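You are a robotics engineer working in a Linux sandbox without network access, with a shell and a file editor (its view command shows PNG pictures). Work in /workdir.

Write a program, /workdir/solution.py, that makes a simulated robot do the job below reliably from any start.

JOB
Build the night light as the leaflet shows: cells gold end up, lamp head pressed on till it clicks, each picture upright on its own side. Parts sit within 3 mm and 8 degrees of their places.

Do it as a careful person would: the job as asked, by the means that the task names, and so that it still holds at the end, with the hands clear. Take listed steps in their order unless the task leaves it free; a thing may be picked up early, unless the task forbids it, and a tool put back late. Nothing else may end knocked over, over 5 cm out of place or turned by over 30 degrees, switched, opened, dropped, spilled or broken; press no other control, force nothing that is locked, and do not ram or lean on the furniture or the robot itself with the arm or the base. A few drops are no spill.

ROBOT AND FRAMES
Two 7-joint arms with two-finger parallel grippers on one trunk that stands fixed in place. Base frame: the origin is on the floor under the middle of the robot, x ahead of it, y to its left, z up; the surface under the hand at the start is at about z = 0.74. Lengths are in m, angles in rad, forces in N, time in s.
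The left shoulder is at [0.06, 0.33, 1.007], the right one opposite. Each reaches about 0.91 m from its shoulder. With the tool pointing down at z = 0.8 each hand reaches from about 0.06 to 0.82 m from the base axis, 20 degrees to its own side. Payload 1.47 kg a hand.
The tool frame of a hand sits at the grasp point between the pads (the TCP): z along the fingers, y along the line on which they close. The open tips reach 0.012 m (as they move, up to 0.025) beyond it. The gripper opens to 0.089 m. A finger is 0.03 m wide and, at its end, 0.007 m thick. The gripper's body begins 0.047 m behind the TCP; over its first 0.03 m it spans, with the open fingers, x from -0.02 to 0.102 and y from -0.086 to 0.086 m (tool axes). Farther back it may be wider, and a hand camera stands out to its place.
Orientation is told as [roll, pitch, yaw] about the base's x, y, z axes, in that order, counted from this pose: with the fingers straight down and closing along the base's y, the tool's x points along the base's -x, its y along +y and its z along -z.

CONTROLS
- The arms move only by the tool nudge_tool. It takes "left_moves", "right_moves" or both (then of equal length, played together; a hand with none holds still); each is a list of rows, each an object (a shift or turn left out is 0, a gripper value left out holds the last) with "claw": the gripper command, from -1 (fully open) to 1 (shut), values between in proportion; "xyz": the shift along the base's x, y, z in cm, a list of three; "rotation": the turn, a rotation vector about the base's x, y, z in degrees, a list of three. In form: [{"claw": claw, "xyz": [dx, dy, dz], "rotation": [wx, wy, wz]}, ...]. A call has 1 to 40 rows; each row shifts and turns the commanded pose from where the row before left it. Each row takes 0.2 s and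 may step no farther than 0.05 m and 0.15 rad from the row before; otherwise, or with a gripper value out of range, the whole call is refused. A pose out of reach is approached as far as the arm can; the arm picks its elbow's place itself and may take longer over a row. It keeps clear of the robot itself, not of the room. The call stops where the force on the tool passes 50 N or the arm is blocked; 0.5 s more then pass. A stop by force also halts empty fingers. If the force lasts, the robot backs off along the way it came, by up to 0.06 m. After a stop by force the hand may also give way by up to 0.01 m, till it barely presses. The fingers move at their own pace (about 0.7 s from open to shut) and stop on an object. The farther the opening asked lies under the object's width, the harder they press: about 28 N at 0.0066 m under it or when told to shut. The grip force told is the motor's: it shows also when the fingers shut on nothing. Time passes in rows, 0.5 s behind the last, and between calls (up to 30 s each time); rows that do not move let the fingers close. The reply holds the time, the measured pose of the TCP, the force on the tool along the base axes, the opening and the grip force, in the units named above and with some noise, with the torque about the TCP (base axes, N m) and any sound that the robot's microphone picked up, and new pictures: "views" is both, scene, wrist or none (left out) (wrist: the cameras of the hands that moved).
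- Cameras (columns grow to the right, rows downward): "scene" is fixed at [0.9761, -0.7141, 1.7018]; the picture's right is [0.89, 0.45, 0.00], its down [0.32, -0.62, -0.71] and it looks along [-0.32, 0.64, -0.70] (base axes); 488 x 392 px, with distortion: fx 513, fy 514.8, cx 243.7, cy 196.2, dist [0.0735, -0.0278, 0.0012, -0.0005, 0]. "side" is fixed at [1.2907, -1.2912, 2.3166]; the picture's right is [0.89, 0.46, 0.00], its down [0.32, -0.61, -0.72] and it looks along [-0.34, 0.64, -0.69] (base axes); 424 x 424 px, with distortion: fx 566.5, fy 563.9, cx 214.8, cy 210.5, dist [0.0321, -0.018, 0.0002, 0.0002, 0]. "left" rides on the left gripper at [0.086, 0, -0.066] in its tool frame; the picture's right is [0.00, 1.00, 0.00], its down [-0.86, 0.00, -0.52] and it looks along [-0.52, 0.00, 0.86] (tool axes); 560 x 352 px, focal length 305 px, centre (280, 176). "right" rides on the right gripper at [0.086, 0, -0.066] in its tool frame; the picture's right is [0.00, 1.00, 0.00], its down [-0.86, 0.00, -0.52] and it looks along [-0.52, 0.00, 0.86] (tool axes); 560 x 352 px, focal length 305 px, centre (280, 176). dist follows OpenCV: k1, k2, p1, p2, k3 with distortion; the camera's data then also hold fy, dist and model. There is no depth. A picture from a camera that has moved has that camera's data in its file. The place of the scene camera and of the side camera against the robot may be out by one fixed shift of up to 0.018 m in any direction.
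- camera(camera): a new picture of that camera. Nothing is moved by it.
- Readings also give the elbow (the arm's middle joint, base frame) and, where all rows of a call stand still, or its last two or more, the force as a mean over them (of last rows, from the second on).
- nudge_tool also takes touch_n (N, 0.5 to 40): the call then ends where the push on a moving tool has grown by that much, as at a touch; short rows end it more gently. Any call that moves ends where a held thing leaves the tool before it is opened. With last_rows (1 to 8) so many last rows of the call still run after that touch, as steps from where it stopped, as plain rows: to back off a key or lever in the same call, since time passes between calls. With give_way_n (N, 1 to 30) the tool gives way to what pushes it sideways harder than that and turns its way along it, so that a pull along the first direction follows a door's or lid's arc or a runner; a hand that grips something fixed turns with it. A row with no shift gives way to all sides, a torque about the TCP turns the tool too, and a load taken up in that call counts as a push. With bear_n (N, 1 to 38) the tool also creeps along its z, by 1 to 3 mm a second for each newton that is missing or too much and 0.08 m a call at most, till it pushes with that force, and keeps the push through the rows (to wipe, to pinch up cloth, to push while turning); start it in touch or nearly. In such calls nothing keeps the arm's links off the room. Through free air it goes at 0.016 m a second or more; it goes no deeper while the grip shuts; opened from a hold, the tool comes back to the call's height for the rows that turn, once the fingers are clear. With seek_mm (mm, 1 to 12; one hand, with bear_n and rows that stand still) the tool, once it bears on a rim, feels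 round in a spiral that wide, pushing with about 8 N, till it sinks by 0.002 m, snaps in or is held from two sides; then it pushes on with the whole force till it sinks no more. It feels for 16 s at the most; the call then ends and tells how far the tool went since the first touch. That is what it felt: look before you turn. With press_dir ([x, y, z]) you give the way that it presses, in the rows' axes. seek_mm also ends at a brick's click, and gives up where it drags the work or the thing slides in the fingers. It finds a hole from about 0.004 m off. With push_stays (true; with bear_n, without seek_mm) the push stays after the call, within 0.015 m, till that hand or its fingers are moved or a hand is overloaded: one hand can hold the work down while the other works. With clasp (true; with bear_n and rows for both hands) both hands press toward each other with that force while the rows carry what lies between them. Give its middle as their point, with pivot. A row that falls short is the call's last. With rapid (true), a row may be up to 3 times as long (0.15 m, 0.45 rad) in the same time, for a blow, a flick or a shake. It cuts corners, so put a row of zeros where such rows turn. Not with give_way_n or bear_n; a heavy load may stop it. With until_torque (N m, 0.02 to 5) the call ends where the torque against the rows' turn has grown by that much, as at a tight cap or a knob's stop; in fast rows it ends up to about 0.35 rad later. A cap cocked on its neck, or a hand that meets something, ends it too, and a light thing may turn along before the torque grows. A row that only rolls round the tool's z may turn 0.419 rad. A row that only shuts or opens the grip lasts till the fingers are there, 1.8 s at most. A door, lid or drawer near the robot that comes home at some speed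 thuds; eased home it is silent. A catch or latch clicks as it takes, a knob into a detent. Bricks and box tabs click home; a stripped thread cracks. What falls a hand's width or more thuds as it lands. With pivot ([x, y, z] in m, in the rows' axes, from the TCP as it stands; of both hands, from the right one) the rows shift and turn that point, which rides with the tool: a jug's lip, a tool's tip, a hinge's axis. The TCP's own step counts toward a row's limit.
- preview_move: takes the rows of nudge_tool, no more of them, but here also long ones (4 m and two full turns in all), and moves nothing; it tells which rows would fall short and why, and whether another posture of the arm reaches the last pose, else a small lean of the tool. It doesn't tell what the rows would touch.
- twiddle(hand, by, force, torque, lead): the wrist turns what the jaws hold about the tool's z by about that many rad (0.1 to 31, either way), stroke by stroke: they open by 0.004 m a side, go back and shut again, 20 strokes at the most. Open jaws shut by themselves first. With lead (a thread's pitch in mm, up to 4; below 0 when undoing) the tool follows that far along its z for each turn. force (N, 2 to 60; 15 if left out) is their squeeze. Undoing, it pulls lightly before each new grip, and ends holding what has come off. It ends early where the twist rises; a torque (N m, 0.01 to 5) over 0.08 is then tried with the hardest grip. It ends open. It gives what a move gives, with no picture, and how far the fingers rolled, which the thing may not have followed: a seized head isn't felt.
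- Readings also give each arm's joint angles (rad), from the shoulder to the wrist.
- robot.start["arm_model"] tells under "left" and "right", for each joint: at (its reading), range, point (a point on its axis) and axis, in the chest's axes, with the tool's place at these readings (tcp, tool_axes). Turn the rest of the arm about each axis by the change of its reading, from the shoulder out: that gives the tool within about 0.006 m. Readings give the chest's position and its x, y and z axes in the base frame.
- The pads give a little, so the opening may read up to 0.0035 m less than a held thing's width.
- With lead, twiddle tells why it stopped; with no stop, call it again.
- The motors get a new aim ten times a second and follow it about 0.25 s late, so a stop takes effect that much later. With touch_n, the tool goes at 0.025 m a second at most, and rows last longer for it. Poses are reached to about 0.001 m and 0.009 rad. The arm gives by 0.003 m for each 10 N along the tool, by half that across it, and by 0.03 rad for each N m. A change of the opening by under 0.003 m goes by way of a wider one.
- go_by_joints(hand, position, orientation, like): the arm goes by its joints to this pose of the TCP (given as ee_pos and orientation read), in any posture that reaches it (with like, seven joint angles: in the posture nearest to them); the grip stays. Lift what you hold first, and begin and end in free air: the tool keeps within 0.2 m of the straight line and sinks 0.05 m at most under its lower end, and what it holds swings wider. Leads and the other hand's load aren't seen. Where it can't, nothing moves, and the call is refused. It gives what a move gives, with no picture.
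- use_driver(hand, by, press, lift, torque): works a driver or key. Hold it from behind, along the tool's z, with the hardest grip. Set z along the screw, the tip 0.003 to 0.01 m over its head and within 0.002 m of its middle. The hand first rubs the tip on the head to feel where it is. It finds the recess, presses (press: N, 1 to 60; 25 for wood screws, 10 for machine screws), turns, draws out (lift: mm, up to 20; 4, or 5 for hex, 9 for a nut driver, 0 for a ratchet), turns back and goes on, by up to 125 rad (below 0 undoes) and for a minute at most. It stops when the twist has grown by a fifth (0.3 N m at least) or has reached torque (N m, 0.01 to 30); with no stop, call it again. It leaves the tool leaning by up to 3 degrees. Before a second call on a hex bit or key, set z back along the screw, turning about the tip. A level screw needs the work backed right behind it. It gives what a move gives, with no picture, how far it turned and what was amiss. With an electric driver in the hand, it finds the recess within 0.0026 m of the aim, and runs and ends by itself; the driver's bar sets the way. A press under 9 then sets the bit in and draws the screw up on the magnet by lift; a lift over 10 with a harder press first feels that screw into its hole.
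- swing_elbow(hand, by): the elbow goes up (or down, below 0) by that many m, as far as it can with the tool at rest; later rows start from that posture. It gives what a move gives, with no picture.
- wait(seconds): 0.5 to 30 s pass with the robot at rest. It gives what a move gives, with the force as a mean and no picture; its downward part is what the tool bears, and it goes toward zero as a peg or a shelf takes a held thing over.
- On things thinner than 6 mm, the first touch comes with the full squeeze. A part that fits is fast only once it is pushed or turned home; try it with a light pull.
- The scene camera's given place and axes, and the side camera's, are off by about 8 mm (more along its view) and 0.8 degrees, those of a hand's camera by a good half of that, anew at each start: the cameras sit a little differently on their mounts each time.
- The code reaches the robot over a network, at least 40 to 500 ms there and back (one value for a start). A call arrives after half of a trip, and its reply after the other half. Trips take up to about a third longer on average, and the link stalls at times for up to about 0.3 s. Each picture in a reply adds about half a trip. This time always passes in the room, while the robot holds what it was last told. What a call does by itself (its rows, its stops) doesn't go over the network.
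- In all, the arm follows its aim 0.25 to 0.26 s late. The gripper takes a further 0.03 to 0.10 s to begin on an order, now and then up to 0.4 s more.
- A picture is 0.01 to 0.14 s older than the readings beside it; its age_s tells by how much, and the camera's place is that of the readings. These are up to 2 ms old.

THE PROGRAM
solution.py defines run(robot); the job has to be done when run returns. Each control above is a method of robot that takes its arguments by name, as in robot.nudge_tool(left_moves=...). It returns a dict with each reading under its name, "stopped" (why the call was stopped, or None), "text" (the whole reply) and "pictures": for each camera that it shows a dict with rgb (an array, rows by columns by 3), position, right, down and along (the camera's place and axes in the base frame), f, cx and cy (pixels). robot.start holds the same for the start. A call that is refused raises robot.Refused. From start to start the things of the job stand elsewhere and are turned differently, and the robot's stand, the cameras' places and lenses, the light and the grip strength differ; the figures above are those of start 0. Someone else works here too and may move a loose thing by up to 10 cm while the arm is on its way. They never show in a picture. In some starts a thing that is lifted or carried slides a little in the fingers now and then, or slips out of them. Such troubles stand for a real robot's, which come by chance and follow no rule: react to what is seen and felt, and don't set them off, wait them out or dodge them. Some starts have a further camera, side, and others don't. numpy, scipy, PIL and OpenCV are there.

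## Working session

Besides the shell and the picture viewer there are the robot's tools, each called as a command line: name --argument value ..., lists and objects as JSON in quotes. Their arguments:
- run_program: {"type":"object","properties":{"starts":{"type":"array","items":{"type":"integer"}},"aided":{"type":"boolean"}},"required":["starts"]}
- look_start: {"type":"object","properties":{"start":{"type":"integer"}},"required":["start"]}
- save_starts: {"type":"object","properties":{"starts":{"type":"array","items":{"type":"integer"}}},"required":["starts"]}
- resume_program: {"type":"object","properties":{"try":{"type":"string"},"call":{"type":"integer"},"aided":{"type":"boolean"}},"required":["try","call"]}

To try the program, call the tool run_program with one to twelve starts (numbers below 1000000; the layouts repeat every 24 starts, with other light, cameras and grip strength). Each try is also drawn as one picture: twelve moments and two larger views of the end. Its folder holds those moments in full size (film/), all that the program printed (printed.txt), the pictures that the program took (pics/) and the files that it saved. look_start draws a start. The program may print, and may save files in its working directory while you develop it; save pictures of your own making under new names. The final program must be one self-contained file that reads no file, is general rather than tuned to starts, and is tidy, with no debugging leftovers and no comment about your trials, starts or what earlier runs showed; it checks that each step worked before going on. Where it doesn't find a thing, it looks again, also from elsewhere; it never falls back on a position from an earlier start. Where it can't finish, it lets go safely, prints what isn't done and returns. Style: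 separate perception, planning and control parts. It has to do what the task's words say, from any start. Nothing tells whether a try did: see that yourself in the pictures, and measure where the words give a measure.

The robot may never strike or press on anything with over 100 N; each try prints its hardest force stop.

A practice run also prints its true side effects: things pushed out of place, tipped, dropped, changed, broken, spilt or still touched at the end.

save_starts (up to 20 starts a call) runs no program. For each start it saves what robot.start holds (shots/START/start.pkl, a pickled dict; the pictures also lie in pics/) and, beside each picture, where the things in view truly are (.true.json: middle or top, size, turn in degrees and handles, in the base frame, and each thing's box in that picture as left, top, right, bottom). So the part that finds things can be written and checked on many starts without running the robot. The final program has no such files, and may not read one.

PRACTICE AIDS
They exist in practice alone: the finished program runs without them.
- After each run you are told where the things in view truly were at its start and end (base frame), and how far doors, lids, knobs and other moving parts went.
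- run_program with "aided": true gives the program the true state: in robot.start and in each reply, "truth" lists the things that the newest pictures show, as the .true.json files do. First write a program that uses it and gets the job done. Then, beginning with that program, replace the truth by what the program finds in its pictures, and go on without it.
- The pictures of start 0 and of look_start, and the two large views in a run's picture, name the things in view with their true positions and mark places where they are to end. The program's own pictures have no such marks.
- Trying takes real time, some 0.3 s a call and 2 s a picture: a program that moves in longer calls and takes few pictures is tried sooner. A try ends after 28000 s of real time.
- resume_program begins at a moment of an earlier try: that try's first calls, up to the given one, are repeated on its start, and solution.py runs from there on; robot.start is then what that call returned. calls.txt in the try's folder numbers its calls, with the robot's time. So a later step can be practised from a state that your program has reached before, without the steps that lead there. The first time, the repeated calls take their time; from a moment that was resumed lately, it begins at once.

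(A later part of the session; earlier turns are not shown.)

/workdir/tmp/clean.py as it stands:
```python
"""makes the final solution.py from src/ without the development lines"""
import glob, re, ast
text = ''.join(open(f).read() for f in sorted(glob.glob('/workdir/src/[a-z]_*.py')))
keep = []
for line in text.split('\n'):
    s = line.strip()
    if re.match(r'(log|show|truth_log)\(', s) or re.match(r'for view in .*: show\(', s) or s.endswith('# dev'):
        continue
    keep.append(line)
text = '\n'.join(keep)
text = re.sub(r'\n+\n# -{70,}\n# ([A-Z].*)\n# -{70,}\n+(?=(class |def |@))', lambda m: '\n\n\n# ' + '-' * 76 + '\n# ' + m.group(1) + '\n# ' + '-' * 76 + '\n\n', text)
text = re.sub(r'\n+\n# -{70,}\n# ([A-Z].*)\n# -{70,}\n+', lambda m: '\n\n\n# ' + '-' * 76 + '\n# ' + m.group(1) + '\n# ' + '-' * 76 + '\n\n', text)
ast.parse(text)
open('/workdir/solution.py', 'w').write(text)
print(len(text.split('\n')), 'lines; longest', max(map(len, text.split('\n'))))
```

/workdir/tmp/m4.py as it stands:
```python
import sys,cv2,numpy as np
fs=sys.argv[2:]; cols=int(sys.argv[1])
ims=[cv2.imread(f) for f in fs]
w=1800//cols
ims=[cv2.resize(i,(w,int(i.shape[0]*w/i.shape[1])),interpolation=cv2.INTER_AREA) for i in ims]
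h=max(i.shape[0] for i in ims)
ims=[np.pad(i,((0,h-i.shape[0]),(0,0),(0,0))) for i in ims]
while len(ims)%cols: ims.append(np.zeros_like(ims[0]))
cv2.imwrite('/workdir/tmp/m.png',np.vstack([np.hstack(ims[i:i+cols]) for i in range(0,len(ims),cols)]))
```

```bash
cd /workdir; grep -v "^      #" runs/023_start162/log.txt | grep -E "^(DROP|SETBACK|examined|==|search|follow post holder|time)" | cut -c1-130 | uniq | sed -n 8,90p
```

```text
search leaflet 0.8239 [0.7641 0.1911 0.74  ]
== cell left [  0. -12.   0.] 0.014 base [0.0086 0.     0.02  ] [0. 0. 1.]
follow post holder [ 0.1101 -0.1994 -0.    ] -0.01154 0.8641 591
follow post holder [0.2171 0.4116 0.    ] 0.104 0.93 294
time 124.3 107.5
== cell left [ 0. -0.  0.] 0.014 base [-0.0086  0.      0.02  ] [0. 0. 1.]
follow post holder [-0.3485 -0.2187  0.    ] -0.08796 0.9001 470
follow post holder [ 0.3502 -0.1147  0.    ] -0.05358 0.8314 358
time 166.6 138.4
== lamp left [ 0. -0.  0.] 0.046 base [0.   0.   0.03] [0. 0. 1.]
time 201.6 167.7
== post left [  0.  -0. -90.] 0.018 base [-0.047  0.047  0.02 ] [0. 0. 1.]
follow post holder [-0.0792  0.236   0.    ] 0.08579 0.8903 552
time 248.3 205.5
== post left [ 0. -0.  0.] 0.018 base [0.047 0.047 0.02 ] [0. 0. 1.]
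follow post holder [-0.2929 -0.1127  0.    ] -0.08338 0.8899 381
DROP post look 0 1
SETBACK dropped
follow post holder [-8.16  5.57  0.  ] 4.696 0.1351 1387
search post holder 0.4989 [0.5004 0.2121 0.74  ]
search post holder 0.5247 [0.5004 0.2121 0.74  ]
search post holder 0.5269 [0.5003 0.2122 0.74  ]
search post holder 0.5348 [0.5003 0.2122 0.74  ]
search post holder 0.531 [0.5003 0.2122 0.74  ]
search post holder 0.5342 [0.5003 0.2122 0.74  ]
examined post 0.8248 [0.5394 0.2146 0.767 ] [0.5192 0.8547 0.0006]
examined post 0 [0.5464 0.1806 0.7983] [-0.0709 -0.0989  0.9926]
examined post 0.18 [0.5828 0.2198 0.8157] [ 0.0441 -0.0996  0.9941]
examined top frame 0.9426 [0.4083 0.0771 0.7453] [-0.0001 -0.0041  1.    ]
== drag post left [  0.  20. 120.] [0.5426 0.235  0.8048] [0.04   0.0693 0.    ]
examined post 0.6487 [0.5796 0.2673 0.7568] [ 0.5648  0.8141 -0.1348]
examined top frame 0.9544 [0.4083 0.077  0.7455] [-0.0003 -0.0055  1.    ]
examined post 0.1852 [0.5907 0.2302 0.8214] [ 0.2379 -0.0456  0.9702]
examined post 0 [0.5576 0.1853 0.7971] [-0.1348  0.0929  0.9865]
follow post holder [-9.36 -1.58 -0.  ] 9.612 0.1275 480
search post holder 0.8625 [0.5004 0.2122 0.74  ]
examined post 0.8393 [0.5765 0.2706 0.7657] [ 0.6063  0.7392 -0.2931]
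follow post holder [ 0.0035 -0.0885  0.    ] 0.01016 0.8737 443
examined post 0.7312 [0.4543 0.1817 0.8121] [0.0569 0.139  0.9887]
follow post holder [0.0035 0.0543 0.    ] -0.07641 0.932 426
examined post 0.5665 [0.4771 0.2091 0.8126] [ 0.1118 -0.1828  0.9768]
follow post holder [0.0199 0.1266 0.    ] 0.007582 0.9109 822
examined post 0.6289 [0.4784 0.2109 0.8124] [ 0.0868 -0.2127  0.9733]
follow post holder [-0.0737 -0.0556  0.    ] 0.02131 0.9186 1238
examined post 0.6869 [0.4782 0.211  0.8125] [ 0.087  -0.2148  0.9728]
== post left [ 0. 45.  0.] 0.018 base [0.047 0.047 0.02 ] [0. 0. 1.]
time 884.5 764.2
== post left [  0. -65.   0.] 0.018 base [ 0.047 -0.047  0.02 ] [0. 0. 1.]
DROP post look 0 1
SETBACK dropped
follow post holder [ 0.0936 -0.0176  0.    ] -0.1275 0.9051 442
examined post 0.8626 [0.5744 0.3035 0.7593] [ 0.8988  0.4041 -0.1702]
== post left [ -0.  65. 180.] 0.018 None [ 0.5042 -0.0549  0.749 ] [ 0.5   -0.866  0.   ]
examined post 0.7334 [ 0.5299 -0.0987  0.7489] [ 0.5067 -0.8621 -0.0014]
time 1015 888.9
== post right [  0. -45.  90.] 0.018 base [ 0.047 -0.047  0.02 ] [0. 0. 1.]
SETBACK the post's grooves face the wrong way
== post right [ 0. -0.  0.] 0.018 base [-0.047 -0.047  0.02 ] [0. 0. 1.]
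time 1110 988.3
== post right [ 0. -0. 90.] 0.018 base [ 0.047 -0.047  0.02 ] [0. 0. 1.]
time 1154 1034
== cloud panel right [ 0. 27. 90.] 0.084 base [0.    0.047 0.02 ] [0. 0. 1.]
time 1180 1063
== star panel right [-0. 12. 90.] 0.084 base [-0.047  0.     0.02 ] [0. 0. 1.]
time 1209 1093
== cat panel right [ 0. 22. 90.] 0.084 base [ 0.    -0.047  0.02 ] [0. 0. 1.]
DROP cat panel look 0 1
SETBACK dropped
follow post holder [ 0.7145 -0.318  -0.    ] -0.6583 0.5974 32
examined cat panel 0.6787 [ 0.7637 -0.0618  0.8304] [ 0.0277 -0.03   -0.9992]
== cat panel left [180.  60. 180.] 0.003 None [0.6096 0.1809 0.7753] [ 0.866 -0.5    0.   ]
follow post holder [0. 0. 0.] 0 0 0
examined cat panel 0.8714 [ 0.7672 -0.0606  0.8014] [-0.0638 -0.0382  0.9972]
SETBACK the cat panel keeps moving
== cat panel right [-0. 12. 90.] 0.084 base [ 0.    -0.047  0.02 ] [0. 0. 1.]
time 1310 1196
== moon panel right [ 0. -0.  0.] 0.003 base [0.047 0.    0.02 ] [0. 0. 1.]
time 1345 1232
== top frame right [  0.  -0. 180.] 0.031 base [0.   0.   0.13] [0. 0. 1.]
DROP top frame rise 3 4
SETBACK dropped
follow post holder [-0.9261  0.3205  0.    ] 0.7221 0.9569 423
examined top frame 0.9236 [0.4076 0.0857 0.7545] [-0.046  -0.1102  0.9928]
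```

View /workdir/runs/023_start162/film.png

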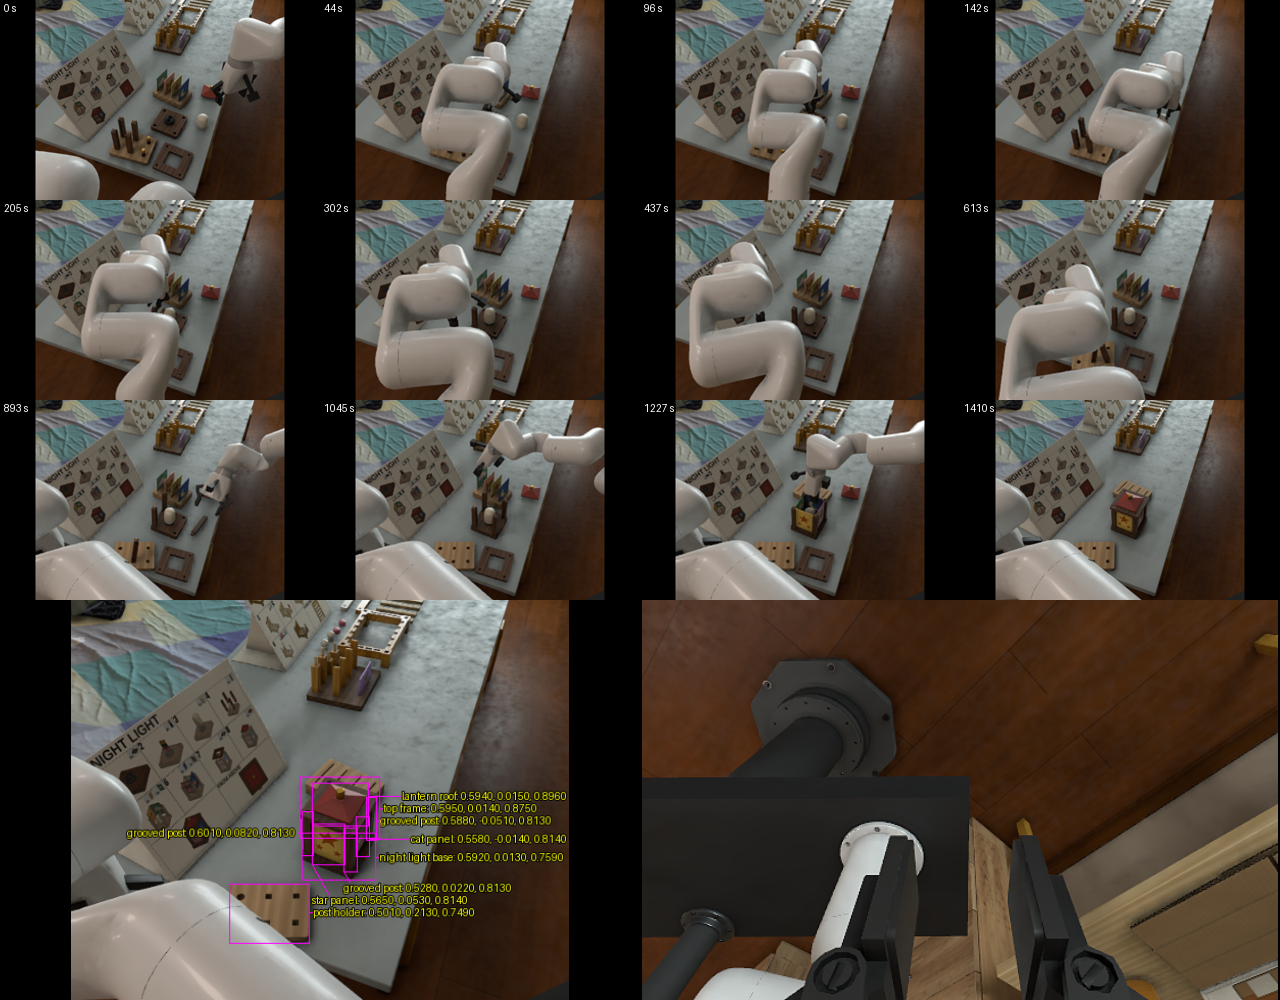

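```bash
cd /workdir; n=$(grep -n "DROP post look" runs/023_start162/log.txt | head -1 | cut -d: -f1); sed -n "$((n-22)),$((n+16))p" runs/023_start162/log.txt | cut -c1-230; ls runs/023_start162/o0[12]* | xargs -n1 basename | tr '\n' ' '
```

```text
      #104 l 1r [0 0 0] (0.3258)  -> [600.6  80.5 864.1] F [-0.  0. -0.] g 0.0299  t 202.8 
      #105 l 6r [ 0.  0. 40.]   -> [600.2  80.8 904.1] F [-0.5  0.6 -0.3] g 0.0299  t 204.6 
      #106 l 1r [0. 0. 0.]  {'views': 'wrist'} -> [600.2  80.8 903.9] F [-0.  -0.1  0.1] g 0.0299  t 205.5 
follow base [-0.2311  0.1781  0.    ] 0.1085 0.9505 263
placed -0.02345 0.9198 1
   shown 20 after
time 248.3 205.5
STEP call 106
cost 0.05496
== post left [ 0. -0.  0.] 0.018 base [0.047 0.047 0.02 ] [0. 0. 1.]
      #107 l 1r [ 0.   0.  19.5]   -> [600.7  80.6 922.4] F [-0.4  0.4  0.5] g 0.0299  t 207 
      #108 l 0r [0 0 0]  go_by_joints e[-0.2 -0.1  0.2] q[ 0.18  0.15 -0.04  1.99  0.01  1.    0.98] -> [557.6 260.1 923.6] F [ 0.5  0.2 -0.2] g 0.0299  t 209.5 
      #109 l 1r [  0.2   0.1 -20.2]   -> [558.3 260.2 903.5] F [ 0.8 -0.7  0.9] g 0.0299  t 210.3 
      #110 l 1r [0. 0. 0.]  {'views': 'wrist'} -> [558.1 260.3 903.2] F [ 0.1  0.5 -0.3] g 0.0299  t 211.2 
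follow post holder [-0.2929 -0.1127  0.    ] -0.08338 0.8899 381
   shown 21 pick
      #111 l 8r [ -0.    0.  -39.6]  {'touch_n': 4} -> [558.  260.5 863.6] F [-0.7 -0.1  0.1] g 0.0299  t 213.7 
      #112 l 1r [0 0 0] (1)  -> [557.9 260.5 863.4] F [ 0.1 -0.1 -0.2] g 0.0177  t 214.7 
gripped 0.0177 [  0.04   0.56 104.63] [  0.     0.   104.82]
      #113 l 5r [ 0. -0. 24.]   -> [558.2 260.2 887.6] F [-0.1  0.4  0.1] g 0.0177  t 216.4 
      #114 l 1r [0. 0. 0.] (0.3326)  -> [558.2 260.2 887.6] F [-0.1  0.1 -0.2] g 0.0299  t 217.4 
      #115 l 4r [0. 0. 0.]   -> [558.2 260.2 887.6] F [-0.  -0.  -0.1] g 0.0299  t 218.9 
DROP post look 0 1
      #116 l 1r [0 0 0] (1)  -> [558.2 260.2 887.6] F [ 0.3 -0.1  0.2] g 0.0181  t 220 
SETBACK dropped
STEP call 116
      #117 l 0r [0 0 0]  go_by_joints e[-0.   0.4 -0.3] q[ 0.12  0.05  0.2   2.   -0.01  1.1  -1.7 ] -> [517.4 179.9 964.4] F [-0.3  1.4 -3.1] g 0.0181  t 224 
      #118 l 1r [0 0 0] (-1)  -> [517.7 179.7 964.6] F [-0.1  0.1 -0.5] g 0.089  t 225.4 
      #119 l 1r [0. 0. 0.]  {'views': 'wrist'} -> [517.7 179.7 964.5] F [-0.1 -0.1  0.1] g 0.089  t 226.3 
      #120 l 0r [0 0 0]  go_by_joints e[-0.1  0.  -0.4] q[ 0.16  0.42 -0.03  1.49  0.01  1.23 -0.  ] -> [646.7 247.1 964.1] F [ 0.3 -0.4 -0.4] g 0.089  t 229.2 
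      #121 l 1r [0. 0. 0.]  {'views': 'wrist'} -> [647.1 247.3 964.4] F [ 0.3 -0.   0. ] g 0.089  t 230.1 
      #122 l 0r [0 0 0]  go_by_joints e[ 0.1 -0.4  0.7] q[ 0.09  0.04 -0.12  2.    0.01  1.1   1.72] -> [541.1 347.2 965.2] F [-0.6  0.  -1.2] g 0.089  t 232.9 
      #123 l 1r [0. 0. 0.]  {'views': 'wrist'} -> [541.3 347.4 964.8] F [ 0.  -0.4 -0. ] g 0.089  t 233.8 
      #124 l 0r [0 0 0]  go_by_joints e[-0.1 -0.3  0.5] q[ 0.14 -0.4   0.    2.47  0.    0.54  0.  ] -> [ 518.1  264.4 1029.4] F [-0.2 -1.1 -0.2] g 0.089  t 236.7 
      #125 l 1r [0. 0. 0.]  {'views': 'wrist'} -> [ 518.2  264.5 1029.3] F [-0.1  0.2  0. ] g 0.089  t 237.5 
   shown 22 lost
   shown 23 lost
   shown 24 lost
   shown 25 lost
o010_after.jpg o011_pick.jpg o012_held.jpg o013_held.jpg o014_held.jpg o015_after.jpg o016_pick.jpg o017_held.jpg o018_held.jpg o019_held.jpg o020_after.jpg o021_pick.jpg o022_lost.jpg o023_lost.jpg o024_lost.jpg o025_lost.jpg o026_examined.jpg o027_examined.jpg o028_examined.jpg o029_examined.jpg 
```

```bash
cd /workdir; python3 tmp/clean.py; python3 tmp/unused.py; cp solution.py tmp/clean_v7.py
```

```text
2372 lines; longest 120
long lines 0
```

run_program --starts '[169,170,171,172,173,174,175,176,177,178,179,180]'

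```text
start 169: the program ran to its end; ended at 507 s after 290 calls; force stops 0; side effects: none; picture: runs/024_start169/film.png
truly, at the start (base frame, m): night light base middle [0.518, 0.052, 0.759], turned -42.0 degrees; battery cell middle [0.422, 0.204, 0.77], turned -38.0 degrees; battery cell middle [0.47, 0.167, 0.77], turned -38.0 degrees; grooved post middle [0.456, 0.247, 0.812], turned -38.0 degrees; grooved post middle [0.504, 0.21, 0.812], turned -38.0 degrees; grooved post middle [0.49, 0.291, 0.812], turned -128.0 degrees; grooved post middle [0.537, 0.254, 0.812], turned 52.0 degrees; cat panel middle [0.69, -0.023, 0.8], turned -24.0 degrees; moon panel middle [0.657, -0.096, 0.8], turned -24.0 degrees; cloud panel middle [0.706, 0.013, 0.8], turned -24.0 degrees; star panel middle [0.673, -0.059, 0.8], turned -24.0 degrees; top frame middle [0.314, 0.127, 0.745], turned -41.0 degrees; lantern roof middle [0.603, -0.202, 0.764], turned -101.0 degrees; lamp head middle [0.385, -0.029, 0.771], turned -163.0 degrees; post holder middle [0.48, 0.228, 0.749], turned -38.0 degrees
truly, at the end (base frame, m): night light base middle [0.519, 0.052, 0.759], turned -42.0 degrees; battery cell middle [0.513, 0.06, 0.784], turned -162.0 degrees; battery cell middle [0.527, 0.048, 0.784], turned 33.0 degrees; grooved post middle [0.517, 0.121, 0.813], turned -132.0 degrees; grooved post middle [0.454, 0.051, 0.813], turned -41.0 degrees; grooved post middle [0.587, 0.058, 0.813], turned 138.0 degrees; grooved post middle [0.523, -0.012, 0.813], turned 47.0 degrees; cat panel middle [0.489, 0.02, 0.814], turned -42.0 degrees; moon panel middle [0.555, 0.023, 0.814], turned 48.0 degrees; cloud panel middle [0.552, 0.089, 0.814],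 turned -42.0 degrees; star panel middle [0.486, 0.086, 0.814], turned 48.0 degrees; top frame middle [0.52, 0.053, 0.875], turned -42.0 degrees; lantern roof middle [0.52, 0.054, 0.896], turned -42.0 degrees; lamp head middle [0.52, 0.054, 0.802], turned -145.0 degrees; post holder middle [0.48, 0.228, 0.749], turned -38.0 degrees
The night light is built.

start 170: the program ran to its end; ended at 627 s after 366 calls; force stops 0; side effects: none; picture: runs/024_start170/film.png
truly, at the start (base frame, m): night light base middle [0.549, 0.004, 0.759], turned -50.0 degrees; battery cell middle [0.42, 0.184, 0.77], turned -40.0 degrees; battery cell middle [0.466, 0.146, 0.77], turned -40.0 degrees; grooved post middle [0.455, 0.226, 0.812], turned -40.0 degrees; grooved post middle [0.501, 0.188, 0.812], turned -40.0 degrees; grooved post middle [0.49, 0.269, 0.812], turned -130.0 degrees; grooved post middle [0.536, 0.23, 0.812], turned 50.0 degrees; cat panel middle [0.734, -0.026, 0.8], turned -37.0 degrees; moon panel middle [0.686, -0.09, 0.8], turned -37.0 degrees; cloud panel middle [0.758, 0.006, 0.8], turned -37.0 degrees; star panel middle [0.71, -0.058, 0.8], turned -37.0 degrees; top frame middle [0.362, 0.091, 0.745], turned -47.0 degrees; lantern roof middle [0.644, -0.213, 0.764], turned 62.0 degrees; lamp head middle [0.405, -0.036, 0.771], turned -78.0 degrees; post holder middle [0.478, 0.206, 0.749], turned -40.0 degrees; night light leaflet middle [0.817, 0.232, 0.873], turned -59.0 degrees
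truly, at the end (base frame, m): night light base middle [0.547, 0.005, 0.759], turned -50.0 degrees; grooved post middle [0.554, 0.074, 0.813], turned -140.0 degrees; grooved post middle [0.482, 0.013, 0.813], turned -50.0 degrees; grooved post middle [0.615, 0.002, 0.813], turned 130.0 degrees; grooved post middle [0.543, -0.059, 0.813], turned 41.0 degrees; cat panel middle [0.512, -0.023, 0.814], turned -50.0 degrees; moon panel middle [0.579, -0.028, 0.814], turned 40.0 degrees; cloud panel middle [0.584, 0.038, 0.814], turned -49.0 degrees; star panel middle [0.518, 0.044, 0.814], turned 40.0 degrees; top frame middle [0.549, 0.006, 0.876], turned -50.0 degrees; lantern roof middle [0.548, 0.007, 0.896], turned 130.0 degrees; lamp head middle [0.549, 0.007, 0.802], turned -70.0 degrees; post holder middle [0.478, 0.206, 0.749], turned -40.0 degrees
The night light is built.

start 171: the program ran to its end; ended at 500 s after 272 calls; force stops 0; side effects: none; picture: runs/024_start171/film.png
truly, at the start (base frame, m): night light base middle [0.591, 0.03, 0.759], turned -51.0 degrees; battery cell middle [0.437, 0.138, 0.77], turned -35.0 degrees; battery cell middle [0.486, 0.103, 0.77], turned -35.0 degrees; grooved post middle [0.469, 0.183, 0.812], turned -35.0 degrees; grooved post middle [0.518, 0.148, 0.812], turned -35.0 degrees; grooved post middle [0.501, 0.228, 0.812], turned -125.0 degrees; grooved post middle [0.55, 0.193, 0.812], turned 55.0 degrees; cat panel middle [0.758, -0.023, 0.8], turned -53.0 degrees; moon panel middle [0.694, -0.071, 0.8], turned -53.0 degrees; cloud panel middle [0.79, 0.001, 0.8], turned -53.0 degrees; star panel middle [0.726, -0.047, 0.8], turned -53.0 degrees; top frame middle [0.344,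 0.058, 0.745], turned -30.0 degrees; lantern roof middle [0.758, -0.207, 0.764], turned -54.0 degrees; lamp head middle [0.491, -0.11, 0.771], turned 37.0 degrees; post holder middle [0.494, 0.164, 0.749], turned -35.0 degrees; panel holder middle [0.742, -0.036, 0.755], turned -53.0 degrees
truly, at the end (base frame, m): night light base middle [0.591, 0.03, 0.759], turned -51.0 degrees; battery cell middle [0.588, 0.039, 0.784], turned -172.0 degrees; battery cell middle [0.599, 0.025, 0.784], turned 23.0 degrees; grooved post middle [0.527, 0.04, 0.813], turned -51.0 degrees; grooved post middle [0.585, -0.034, 0.813], turned 38.0 degrees; grooved post middle [0.6, 0.099, 0.813], turned -141.0 degrees; grooved post middle [0.659, 0.025, 0.813], turned 128.0 degrees; cat panel middle [0.556, 0.004, 0.814], turned -52.0 degrees; moon panel middle [0.622, -0.005, 0.814], turned 38.0 degrees; cloud panel middle [0.63, 0.061, 0.814], turned -52.0 degrees; star panel middle [0.564, 0.07, 0.814], turned 39.0 degrees; top frame middle [0.594, 0.031, 0.875], turned -52.0 degrees; lantern roof middle [0.594, 0.032, 0.896], turned -51.0 degrees; lamp head middle [0.593, 0.032, 0.802], turned 46.0 degrees
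The night light is built.

start 172: the program ran to its end; ended at 694 s after 318 calls; force stops 0; side effects: none; picture: runs/024_start172/film.png
truly, at the start (base frame, m): night light base middle [0.518, 0.052, 0.759], turned -60.0 degrees; battery cell middle [0.396, 0.188, 0.77], turned -46.0 degrees; battery cell middle [0.437, 0.145, 0.77], turned -46.0 degrees; grooved post middle [0.435, 0.226, 0.812], turned -46.0 degrees; grooved post middle [0.477, 0.183, 0.812], turned -46.0 degrees; grooved post middle [0.475, 0.264, 0.812], turned -136.0 degrees; grooved post middle [0.517, 0.221, 0.812], turned 44.0 degrees; cat panel middle [0.697, -0.011, 0.8], turned -32.0 degrees; moon panel middle [0.654, -0.079, 0.8], turned -32.0 degrees; cloud panel middle [0.718, 0.023, 0.8], turned -32.0 degrees; star panel middle [0.676, -0.045, 0.8], turned -32.0 degrees; top frame middle [0.317, 0.078, 0.745], turned -38.0 degrees; lantern roof middle [0.571, -0.209, 0.764], turned -141.0 degrees; lamp head middle [0.454, -0.074, 0.771], turned -43.0 degrees; post holder middle [0.456, 0.203, 0.749], turned -46.0 degrees; night light leaflet middle [0.73, 0.247, 0.873], turned -45.0 degrees
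truly, at the end (base frame, m): night light base middle [0.517, 0.052, 0.759], turned -59.0 degrees; battery cell middle [0.515, 0.061, 0.784], turned 45.0 degrees; battery cell middle [0.524, 0.047, 0.784], turned 16.0 degrees; grooved post middle [0.536, 0.119, 0.813], turned -150.0 degrees; grooved post middle [0.455, 0.071, 0.813], turned -59.0 degrees; grooved post middle [0.584, 0.038, 0.813], turned 120.0 degrees; grooved post middle [0.503, -0.01, 0.813], turned 30.0 degrees; cat panel middle [0.479, 0.03, 0.814], turned -59.0 degrees; moon panel middle [0.544, 0.013, 0.814], turned 31.0 degrees; cloud panel middle [0.56, 0.077, 0.814], turned -60.0 degrees; star panel middle [0.496, 0.095, 0.814], turned 31.0 degrees; top frame middle [0.518, 0.053, 0.875], turned -60.0 degrees; lantern roof middle [0.518, 0.054, 0.896], turned -150.0 degrees; lamp head middle [0.519, 0.054, 0.802], turned -28.0 degrees; post holder middle [0.456, 0.203, 0.749], turned -46.0 degrees
The night light is built.

start 173: the program ran to its end; ended at 488 s after 284 calls; force stops 0; side effects: none; picture: runs/024_start173/film.png
truly, at the start (base frame, m): night light base middle [0.555, 0.063, 0.759], turned -62.0 degrees; battery cell middle [0.422, 0.199, 0.77], turned -43.0 degrees; battery cell middle [0.467, 0.158, 0.77], turned -43.0 degrees; grooved post middle [0.46, 0.239, 0.812], turned -43.0 degrees; grooved post middle [0.504, 0.198, 0.812], turned -43.0 degrees; grooved post middle [0.497, 0.279, 0.812], turned -133.0 degrees; grooved post middle [0.541, 0.239, 0.812], turned 47.0 degrees; cat panel middle [0.733, 0.012, 0.8], turned -46.0 degrees; moon panel middle [0.675, -0.044, 0.8], turned -46.0 degrees; cloud panel middle [0.762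, 0.04, 0.8], turned -46.0 degrees; star panel middle [0.704, -0.016, 0.8], turned -46.0 degrees; top frame middle [0.331, 0.097, 0.745], turned -27.0 degrees; lantern roof middle [0.645, -0.163, 0.764], turned -153.0 degrees; lamp head middle [0.409, -0.062, 0.771], turned -22.0 degrees; post holder middle [0.482, 0.217, 0.749], turned -43.0 degrees; night light leaflet middle [0.755, 0.296, 0.873], turned -54.0 degrees
truly, at the end (base frame, m): night light base middle [0.555, 0.063, 0.759], turned -62.0 degrees; battery cell middle [0.553, 0.074, 0.784], turned 88.0 degrees; battery cell middle [0.562, 0.058, 0.784], turned 13.0 degrees; grooved post middle [0.577, 0.13, 0.813], turned -152.0 degrees; grooved post middle [0.494, 0.085, 0.813], turned -61.0 degrees; grooved post middle [0.621, 0.046, 0.813], turned 118.0 degrees; grooved post middle [0.538, 0.002, 0.813], turned 28.0 degrees; cat panel middle [0.516, 0.044, 0.814], turned -63.0 degrees; moon panel middle [0.58, 0.024, 0.814], turned 28.0 degrees; cloud panel middle [0.599, 0.087, 0.814], turned -62.0 degrees; star panel middle [0.536, 0.107, 0.814], turned 28.0 degrees; top frame middle [0.558, 0.064, 0.875], turned -62.0 degrees; lantern roof middle [0.558, 0.066, 0.896], turned -152.0 degrees; lamp head middle [0.558, 0.066, 0.802], turned -9.0 degrees; post holder middle [0.482, 0.217, 0.749], turned -43.0 degrees
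The night light is built.

start 174: the program ran to its end; ended at 688 s after 334 calls; force stops 0; side effects: none; picture: runs/024_start174/film.png
truly, at the start (base frame, m): night light base middle [0.567, 0.047, 0.759], turned -39.0 degrees; battery cell middle [0.428, 0.188, 0.77], turned -47.0 degrees; battery cell middle [0.469, 0.144, 0.77], turned -47.0 degrees; grooved post middle [0.468, 0.226, 0.812], turned -47.0 degrees; grooved post middle [0.509, 0.182, 0.812], turned -47.0 degrees; grooved post middle [0.509, 0.263, 0.812], turned -137.0 degrees; grooved post middle [0.549, 0.219, 0.812], turned 43.0 degrees; cat panel middle [0.769, -0.033, 0.8], turned -52.0 degrees; moon panel middle [0.705, -0.082, 0.8], turned -52.0 degrees; cloud panel middle [0.8, -0.008, 0.8], turned -52.0 degrees; star panel middle [0.737, -0.057, 0.8], turned -52.0 degrees; top frame middle [0.371, 0.051, 0.745], turned -45.0 degrees; lantern roof middle [0.603, -0.195, 0.764], turned 135.0 degrees; lamp head middle [0.452, -0.115, 0.771], turned -25.0 degrees; post holder middle [0.489, 0.203, 0.749], turned -47.0 degrees; panel holder middle [0.753, -0.046, 0.755], turned -52.0 degrees
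truly, at the end (base frame, m): night light base middle [0.567, 0.049, 0.759], turned -39.0 degrees; battery cell middle [0.561, 0.057, 0.784], turned 51.0 degrees; battery cell middle [0.574, 0.046, 0.784], turned 84.0 degrees; grooved post middle [0.561, 0.118, 0.813], turned -128.0 degrees; grooved post middle [0.502, 0.044, 0.813], turned -40.0 degrees; grooved post middle [0.634, 0.058, 0.813], turned 141.0 degrees; grooved post middle [0.575, -0.015, 0.813], turned 51.0 degrees; cat panel middle [0.538, 0.014, 0.814], turned -39.0 degrees; moon panel middle [0.605, 0.021, 0.814], turned 51.0 degrees; cloud panel middle [0.598, 0.088, 0.814], turned -39.0 degrees; star panel middle [0.532, 0.082, 0.814], turned 51.0 degrees; top frame middle [0.569, 0.05, 0.875], turned -39.0 degrees; lantern roof middle [0.567, 0.051, 0.896], turned 141.0 degrees; lamp head middle [0.568, 0.051, 0.802], turned -20.0 degrees; post holder middle [0.489, 0.203, 0.749], turned -47.0 degrees
The night light is built.

start 175: the program ran to its end; ended at 591 s after 340 calls; force stops 0; side effects: none; picture: runs/024_start175/film.png
truly, at the start (base frame, m): night light base middle [0.538, -0.01, 0.759], turned -73.0 degrees; battery cell middle [0.588, 0.226, 0.77], turned -101.0 degrees; battery cell middle [0.576, 0.168, 0.77], turned -101.0 degrees; grooved post middle [0.642, 0.215, 0.812], turned -101.0 degrees; grooved post middle [0.63, 0.157, 0.812], turned -101.0 degrees; grooved post middle [0.695, 0.204, 0.812], turned 169.0 degrees; grooved post middle [0.684, 0.146, 0.812], turned -11.0 degrees; cat panel middle [0.639, -0.162, 0.8], turned -88.0 degrees; moon panel middle [0.559, -0.165, 0.8], turned -88.0 degrees; cloud panel middle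 [0.679, -0.161, 0.8], turned -88.0 degrees; star panel middle [0.599, -0.164, 0.8], turned -88.0 degrees; top frame middle [0.449, 0.192, 0.745], turned -83.0 degrees; lantern roof middle [0.452, -0.192, 0.764], turned -104.0 degrees; lamp head middle [0.399, -0.064, 0.771], turned 124.0 degrees; panel holder middle [0.618, -0.164, 0.755], turned -88.0 degrees; post holder middle [0.635, 0.185, 0.749], turned -101.0 degrees
truly, at the end (base frame, m): night light base middle [0.537, -0.01, 0.759], turned -73.0 degrees; battery cell middle [0.537, 0.0, 0.784], turned 107.0 degrees; battery cell middle [0.542, -0.017, 0.784], turned 48.0 degrees; grooved post middle [0.481, 0.023, 0.813], turned -74.0 degrees; grooved post middle [0.571, 0.051, 0.813], turned -163.0 degrees; grooved post middle [0.598, -0.039, 0.813], turned 107.0 degrees; grooved post middle [0.508, -0.067, 0.813], turned 17.0 degrees; cat panel middle [0.494, -0.022, 0.814], turned 108.0 degrees; moon panel middle [0.553, -0.054, 0.814], turned -163.0 degrees; cloud panel middle [0.585, 0.005, 0.814], turned -73.0 degrees; star panel middle [0.527, 0.037, 0.814], turned -163.0 degrees; top frame middle [0.539, -0.009, 0.875], turned -73.0 degrees; lantern roof middle [0.539, -0.008, 0.896], turned -73.0 degrees; lamp head middle [0.539, -0.008, 0.802], turned 139.0 degrees
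The night light is built.

start 176: the program ran to its end; ended at 640 s after 303 calls; force stops 0; side effects: none; picture: runs/024_start176/film.png
truly, at the start (base frame, m): night light base middle [0.599, -0.018, 0.759], turned -26.0 degrees; battery cell middle [0.434, 0.146, 0.77], turned -45.0 degrees; battery cell middle [0.476, 0.104, 0.77], turned -45.0 degrees; grooved post middle [0.473, 0.185, 0.812], turned -45.0 degrees; grooved post middle [0.515, 0.143, 0.812], turned -45.0 degrees; grooved post middle [0.512, 0.224, 0.812], turned -135.0 degrees; grooved post middle [0.554, 0.181, 0.812], turned 45.0 degrees; cat panel middle [0.785, -0.114, 0.8], turned -37.0 degrees; moon panel middle [0.737, -0.178, 0.8], turned -37.0 degrees; cloud panel middle [0.809, -0.082, 0.8], turned -37.0 degrees; star panel middle [0.761, -0.146, 0.8], turned -37.0 degrees; top frame middle [0.396, 0.035, 0.745], turned -41.0 degrees; lantern roof middle [0.66, -0.263, 0.764], turned 83.0 degrees; lamp head middle [0.461, -0.12, 0.771], turned -29.0 degrees; post holder middle [0.494, 0.163, 0.749], turned -45.0 degrees; night light leaflet middle [0.847, 0.139, 0.873], turned -40.0 degrees
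truly, at the end (base frame, m): night light base middle [0.598, -0.018, 0.759], turned -25.0 degrees; battery cell middle [0.591, -0.011, 0.784], turned -145.0 degrees; battery cell middle [0.606, -0.018, 0.784], turned 110.0 degrees; grooved post middle [0.577, 0.048, 0.813], turned -115.0 degrees; grooved post middle [0.536, -0.037, 0.813], turned -26.0 degrees; grooved post middle [0.661, 0.008, 0.813], turned 155.0 degrees; grooved post middle [0.621, -0.078, 0.813], turned 65.0 degrees; cat panel middle [0.579, -0.057, 0.814], turned -26.0 degrees; moon panel middle [0.641, -0.035, 0.814], turned 65.0 degrees; cloud panel middle [0.62, 0.028, 0.814], turned -25.0 degrees; star panel middle [0.557, 0.006, 0.814], turned 64.0 degrees; top frame middle [0.599, -0.015, 0.876], turned -25.0 degrees; lantern roof middle [0.598, -0.014, 0.896], turned 65.0 degrees; lamp head middle [0.599, -0.015, 0.802], turned -9.0 degrees
The night light is built.

start 177: the program ran to its end; ended at 702 s after 340 calls; force stops 0; side effects: none; picture: runs/024_start177/film.png
truly, at the start (base frame, m): night light base middle [0.599, 0.038, 0.759], turned -38.0 degrees; battery cell middle [0.424, 0.177, 0.77], turned -59.0 degrees; battery cell middle [0.455, 0.126, 0.77], turned -59.0 degrees; grooved post middle [0.471, 0.205, 0.812], turned -59.0 degrees; grooved post middle [0.502, 0.154, 0.812], turned -59.0 degrees; grooved post middle [0.519, 0.233, 0.812], turned -149.0 degrees; grooved post middle [0.549, 0.182, 0.812], turned 31.0 degrees; cat panel middle [0.749, -0.025, 0.8], turned -44.0 degrees; moon panel middle [0.693, -0.083, 0.8], turned -44.0 degrees; cloud panel middle [0.777, 0.003, 0.8], turned -44.0 degrees; star panel middle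 [0.721, -0.054, 0.8], turned -44.0 degrees; top frame middle [0.41, 0.004, 0.745], turned -38.0 degrees; lantern roof middle [0.557, -0.153, 0.764], turned -80.0 degrees; lamp head middle [0.744, -0.192, 0.771], turned -160.0 degrees; post holder middle [0.486, 0.178, 0.749], turned -59.0 degrees; night light leaflet middle [0.809, 0.214, 0.873], turned -48.0 degrees
truly, at the end (base frame, m): night light base middle [0.599, 0.038, 0.759], turned -38.0 degrees; battery cell middle [0.592, 0.046, 0.784], turned 82.0 degrees; battery cell middle [0.606, 0.035, 0.784], turned 83.0 degrees; grooved post middle [0.591, 0.106, 0.813], turned -127.0 degrees; grooved post middle [0.533, 0.032, 0.813], turned -38.0 degrees; grooved post middle [0.666, 0.049, 0.813], turned 142.0 degrees; grooved post middle [0.607, -0.025, 0.813], turned 52.0 degrees; cat panel middle [0.569, 0.003, 0.814], turned -38.0 degrees; moon panel middle [0.636, 0.012, 0.814], turned 52.0 degrees; cloud panel middle [0.628, 0.078, 0.814], turned -38.0 degrees; star panel middle [0.562, 0.07, 0.814], turned 52.0 degrees; top frame middle [0.6, 0.04, 0.875], turned -38.0 degrees; lantern roof middle [0.6, 0.041, 0.896], turned -38.0 degrees; lamp head middle [0.6, 0.041, 0.802], turned -107.0 degrees
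The night light is built.

start 178: the program ran to its end; ended at 714 s after 326 calls; force stops 0; side effects: none; picture: runs/024_start178/film.png
truly, at the start (base frame, m): night light base middle [0.502, 0.071, 0.759], turned -21.0 degrees; battery cell middle [0.388, 0.242, 0.77], turned -50.0 degrees; battery cell middle [0.427, 0.196, 0.77], turned -50.0 degrees; grooved post middle [0.43, 0.277, 0.812], turned -50.0 degrees; grooved post middle [0.469, 0.231, 0.812], turned -50.0 degrees; grooved post middle [0.472, 0.313, 0.812], turned -140.0 degrees; grooved post middle [0.511, 0.267, 0.812], turned 40.0 degrees; cat panel middle [0.693, 0.016, 0.8], turned -53.0 degrees; moon panel middle [0.629, -0.032, 0.8], turned -53.0 degrees; cloud panel middle [0.725, 0.04, 0.8], turned -53.0 degrees; star panel middle [0.661, -0.008, 0.8], turned -53.0 degrees; top frame middle [0.306, 0.116, 0.745], turned -58.0 degrees; lantern roof middle [0.662, -0.224, 0.764], turned -53.0 degrees; lamp head middle [0.376, 0.0, 0.771], turned 80.0 degrees; post holder middle [0.449, 0.253, 0.749], turned -50.0 degrees; night light leaflet middle [0.725, 0.296, 0.873], turned -45.0 degrees
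truly, at the end (base frame, m): night light base middle [0.502, 0.071, 0.759], turned -21.0 degrees; battery cell middle [0.51, 0.071, 0.784], turned 144.0 degrees; battery cell middle [0.495, 0.078, 0.784], turned -82.0 degrees; grooved post middle [0.476, 0.135, 0.813], turned -111.0 degrees; grooved post middle [0.442, 0.047, 0.813], turned -21.0 degrees; grooved post middle [0.564, 0.101, 0.813], turned 159.0 degrees; grooved post middle [0.529, 0.013, 0.813], turned 68.0 degrees; cat panel middle [0.486, 0.03, 0.814], turned -21.0 degrees; moon panel middle [0.547, 0.057, 0.814], turned -111.0 degrees; cloud panel middle [0.52, 0.118, 0.814], turned -21.0 degrees; star panel middle [0.458, 0.09, 0.814], turned 69.0 degrees; top frame middle [0.503, 0.073, 0.875], turned -21.0 degrees; lantern roof middle [0.503, 0.074, 0.896], turned -21.0 degrees; lamp head middle [0.502, 0.074, 0.802], turned 74.0 degrees; post holder middle [0.449, 0.253, 0.749], turned -50.0 degrees
The night light is built.

start 179: the program ran to its end; ended at 519 s after 291 calls; force stops 0; side effects: none; picture: runs/024_start179/film.png
truly, at the start (base frame, m): night light base middle [0.593, -0.008, 0.759], turned -90.0 degrees; battery cell middle [0.637, 0.181, 0.77], turned -81.0 degrees; battery cell middle [0.646, 0.122, 0.77], turned -81.0 degrees; grooved post middle [0.691, 0.19, 0.812], turned -81.0 degrees; grooved post middle [0.701, 0.131, 0.812], turned -81.0 degrees; grooved post middle [0.745, 0.199, 0.812], turned -171.0 degrees; grooved post middle [0.755, 0.139, 0.812], turned 9.0 degrees; cat panel middle [0.707, -0.206, 0.8], turned -87.0 degrees; moon panel middle [0.627, -0.21, 0.8], turned -87.0 degrees; cloud panel middle [0.747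, -0.204, 0.8], turned -87.0 degrees; star panel middle [0.667, -0.208, 0.8], turned -87.0 degrees; top frame middle [0.526, 0.139, 0.745], turned -95.0 degrees; lantern roof middle [0.49, -0.206, 0.764], turned -104.0 degrees; lamp head middle [0.467, -0.081, 0.771], turned -108.0 degrees; panel holder middle [0.686, -0.208, 0.755], turned -87.0 degrees; post holder middle [0.695, 0.159, 0.749], turned -81.0 degrees
truly, at the end (base frame, m): night light base middle [0.593, -0.009, 0.759], turned -90.0 degrees; battery cell middle [0.596, 0.0, 0.784], turned 150.0 degrees; battery cell middle [0.595, -0.017, 0.784], turned 15.0 degrees; grooved post middle [0.643, 0.039, 0.813], turned -180.0 degrees; grooved post middle [0.549, 0.039, 0.813], turned -88.0 degrees; grooved post middle [0.643, -0.055, 0.813], turned 90.0 degrees; grooved post middle [0.549, -0.056, 0.813], turned 0.0 degrees; cat panel middle [0.549, -0.008, 0.814], turned -90.0 degrees; moon panel middle [0.597, -0.055, 0.814], turned -180.0 degrees; cloud panel middle [0.643, -0.008, 0.814], turned -90.0 degrees; star panel middle [0.596, 0.039, 0.814], turned -179.0 degrees; top frame middle [0.594, -0.008, 0.875], turned 180.0 degrees; lantern roof middle [0.596, -0.009, 0.896], turned -90.0 degrees; lamp head middle [0.596, -0.008, 0.802], turned -93.0 degrees
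The night light is built.

start 180: the program ran to its end; ended at 1359 s after 571 calls; force stops 0; side effects: none; picture: runs/024_start180/film.png
truly, at the start (base frame, m): night light base middle [0.547, 0.025, 0.759], turned -92.0 degrees; battery cell middle [0.586, 0.214, 0.77], turned -97.0 degrees; battery cell middle [0.579, 0.154, 0.77], turned -97.0 degrees; grooved post middle [0.641, 0.207, 0.812], turned -97.0 degrees; grooved post middle [0.634, 0.148, 0.812], turned -97.0 degrees; grooved post middle [0.695, 0.201, 0.812], turned 173.0 degrees; grooved post middle [0.688, 0.141, 0.812], turned -7.0 degrees; cat panel middle [0.665, -0.175, 0.8], turned -106.0 degrees; moon panel middle [0.588, -0.153, 0.8], turned -106.0 degrees; cloud panel middle [0.703, -0.187, 0.8], turned -106.0 degrees; star panel middle [0.626, -0.164, 0.8], turned -106.0 degrees; top frame middle [0.45, 0.188, 0.745], turned -103.0 degrees; lantern roof middle [0.457, -0.225, 0.764], turned 43.0 degrees; lamp head middle [0.404, -0.104, 0.771], turned -14.0 degrees; panel holder middle [0.644, -0.17, 0.755], turned -106.0 degrees; headboard slat middle [0.725, -0.48, 0.799], turned -90.0 degrees
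truly, at the end (base frame, m): night light base middle [0.547, 0.026, 0.759], turned -92.0 degrees; battery cell middle [0.55, 0.036, 0.784], turned 112.0 degrees; battery cell middle [0.549, 0.019, 0.784], turned 28.0 degrees; grooved post middle [0.505, 0.076, 0.813], turned -92.0 degrees; grooved post middle [0.599, 0.072, 0.813], turned 180.0 degrees; grooved post middle [0.595, -0.022, 0.813], turned 88.0 degrees; grooved post middle [0.501, -0.019, 0.813], turned -2.0 degrees; cat panel middle [0.503, 0.027, 0.814], turned -92.0 degrees; moon panel middle [0.548, -0.02, 0.814], turned 178.0 degrees; cloud panel middle [0.598, 0.024, 0.814], turned -92.0 degrees; star panel middle [0.552, 0.074, 0.814], turned 177.0 degrees; top frame middle [0.55, 0.026, 0.876], turned -2.0 degrees; lantern roof middle [0.457, -0.225, 0.764], turned 43.0 degrees; lamp head middle [0.55, 0.027, 0.802], turned -1.0 degrees
Stopped: no grasp reaches both the cloud panel and its place
Not fitted: cloud panel, roof
```

View /workdir/runs/024_start180/film.png

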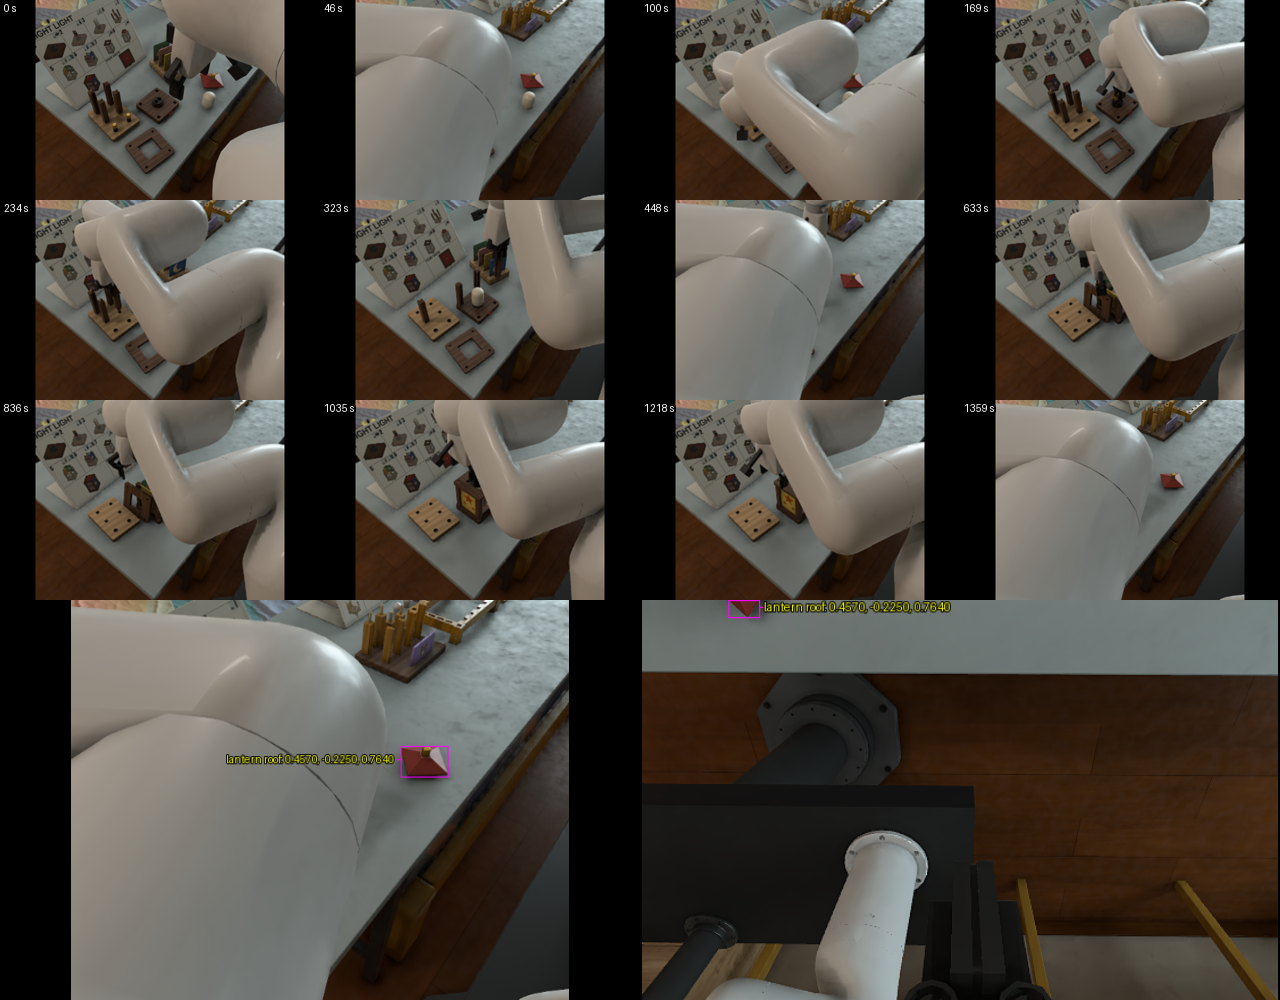

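```bash
cd /workdir; ls runs/024_start180/pics/*.png | xargs -n1 basename | sed 's/.png//;s/_left/L/;s/_right/R/' | tr '\n' ' '; echo; ls runs/024_start170/pics/*.png | xargs -n1 basename | sed 's/.png//;s/_left/L/;s/_right/R/' | head -36| tr '\n' ' '
```

```text
000L 000R 000_scene 000_side 006L 009L 013R 015R 018R 020R 023R 027L 030L 033L 037L 039L 042L 045L 049L 055L 060L 064L 067L 070L 072L 081L 085L 088L 094L 097L 103L 109L 113L 121L 124L 130L 138L 140L 142L 149L 152L 157L 163L 167L 169L 175L 178L 183L 188L 192L 194L 201L 204L 208L 216L 218L 220L 227L 230L 236R 240R 243R 246R 249R 253R 262R 266R 271R 275R 279R 285R 290R 294R 297R 301R 305R 311R 315R 320R 323R 326R 328R 330R 333R 339R 345L 347L 349L 351L 354L 356L 360L 364L 366L 370L 375L 377L 379L 381L 383L 385L 388L 390L 392L 394L 396L 398L 400L 403L 405L 409L 411L 413L 415L 417L 420L 424L 426L 428L 430L 434L 438L 441L 443L 445L 447L 449L 452L 454L 456L 458L 461L 463L 465L 469L 471L 473L 475L 478L 482L 488L 492L 496L 501L 503L 505L 508L 510L 512L 514L 516L 518L 520L 522L 524L 527L 529L 531L 533L 535L 537L 539L 541L 543L 545L 548L 550L 552L 554L 556L 558L 560L 563L 565L 567L 569L 571L 573L 575L 577L 579L 581L 583L 585L 588L 590L 592L 594L 596L 598L 600L 602L 604L 606L 608L 610L 613L 615L 617L 619L 621L 623L 625L 627L 
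000L 000R 000_scene 000_side 006L 009L 013R 015R 018R 020R 023R 027L 029L 032L 035L 037L 040L 043L 046L 055L 060L 066L 070L 073L 075L 083L 087L 089L 096L 100L 106L 111L 116L 122L 133L 135L 
```

```bash
cd /workdir; P=runs/024_start180/pics; Q=runs/024_start170/pics; python3 tmp/m4.py 4 $P/349_left.png $P/356_left.png $P/364_left.png $P/377_left.png $P/400_left.png $P/441_left.png $P/482_left.png $P/505_left.png $P/520_left.png $P/533_left.png $Q/083_left.png $Q/089_left.png; python3 -c "
import cv2;i=cv2.imread('/workdir/tmp/m.png');cv2.imwrite('/workdir/tmp/m.png',cv2.resize(i,None,fx=.8,fy=.8,interpolation=cv2.INTER_AREA))"
```

```text
(no output)
```

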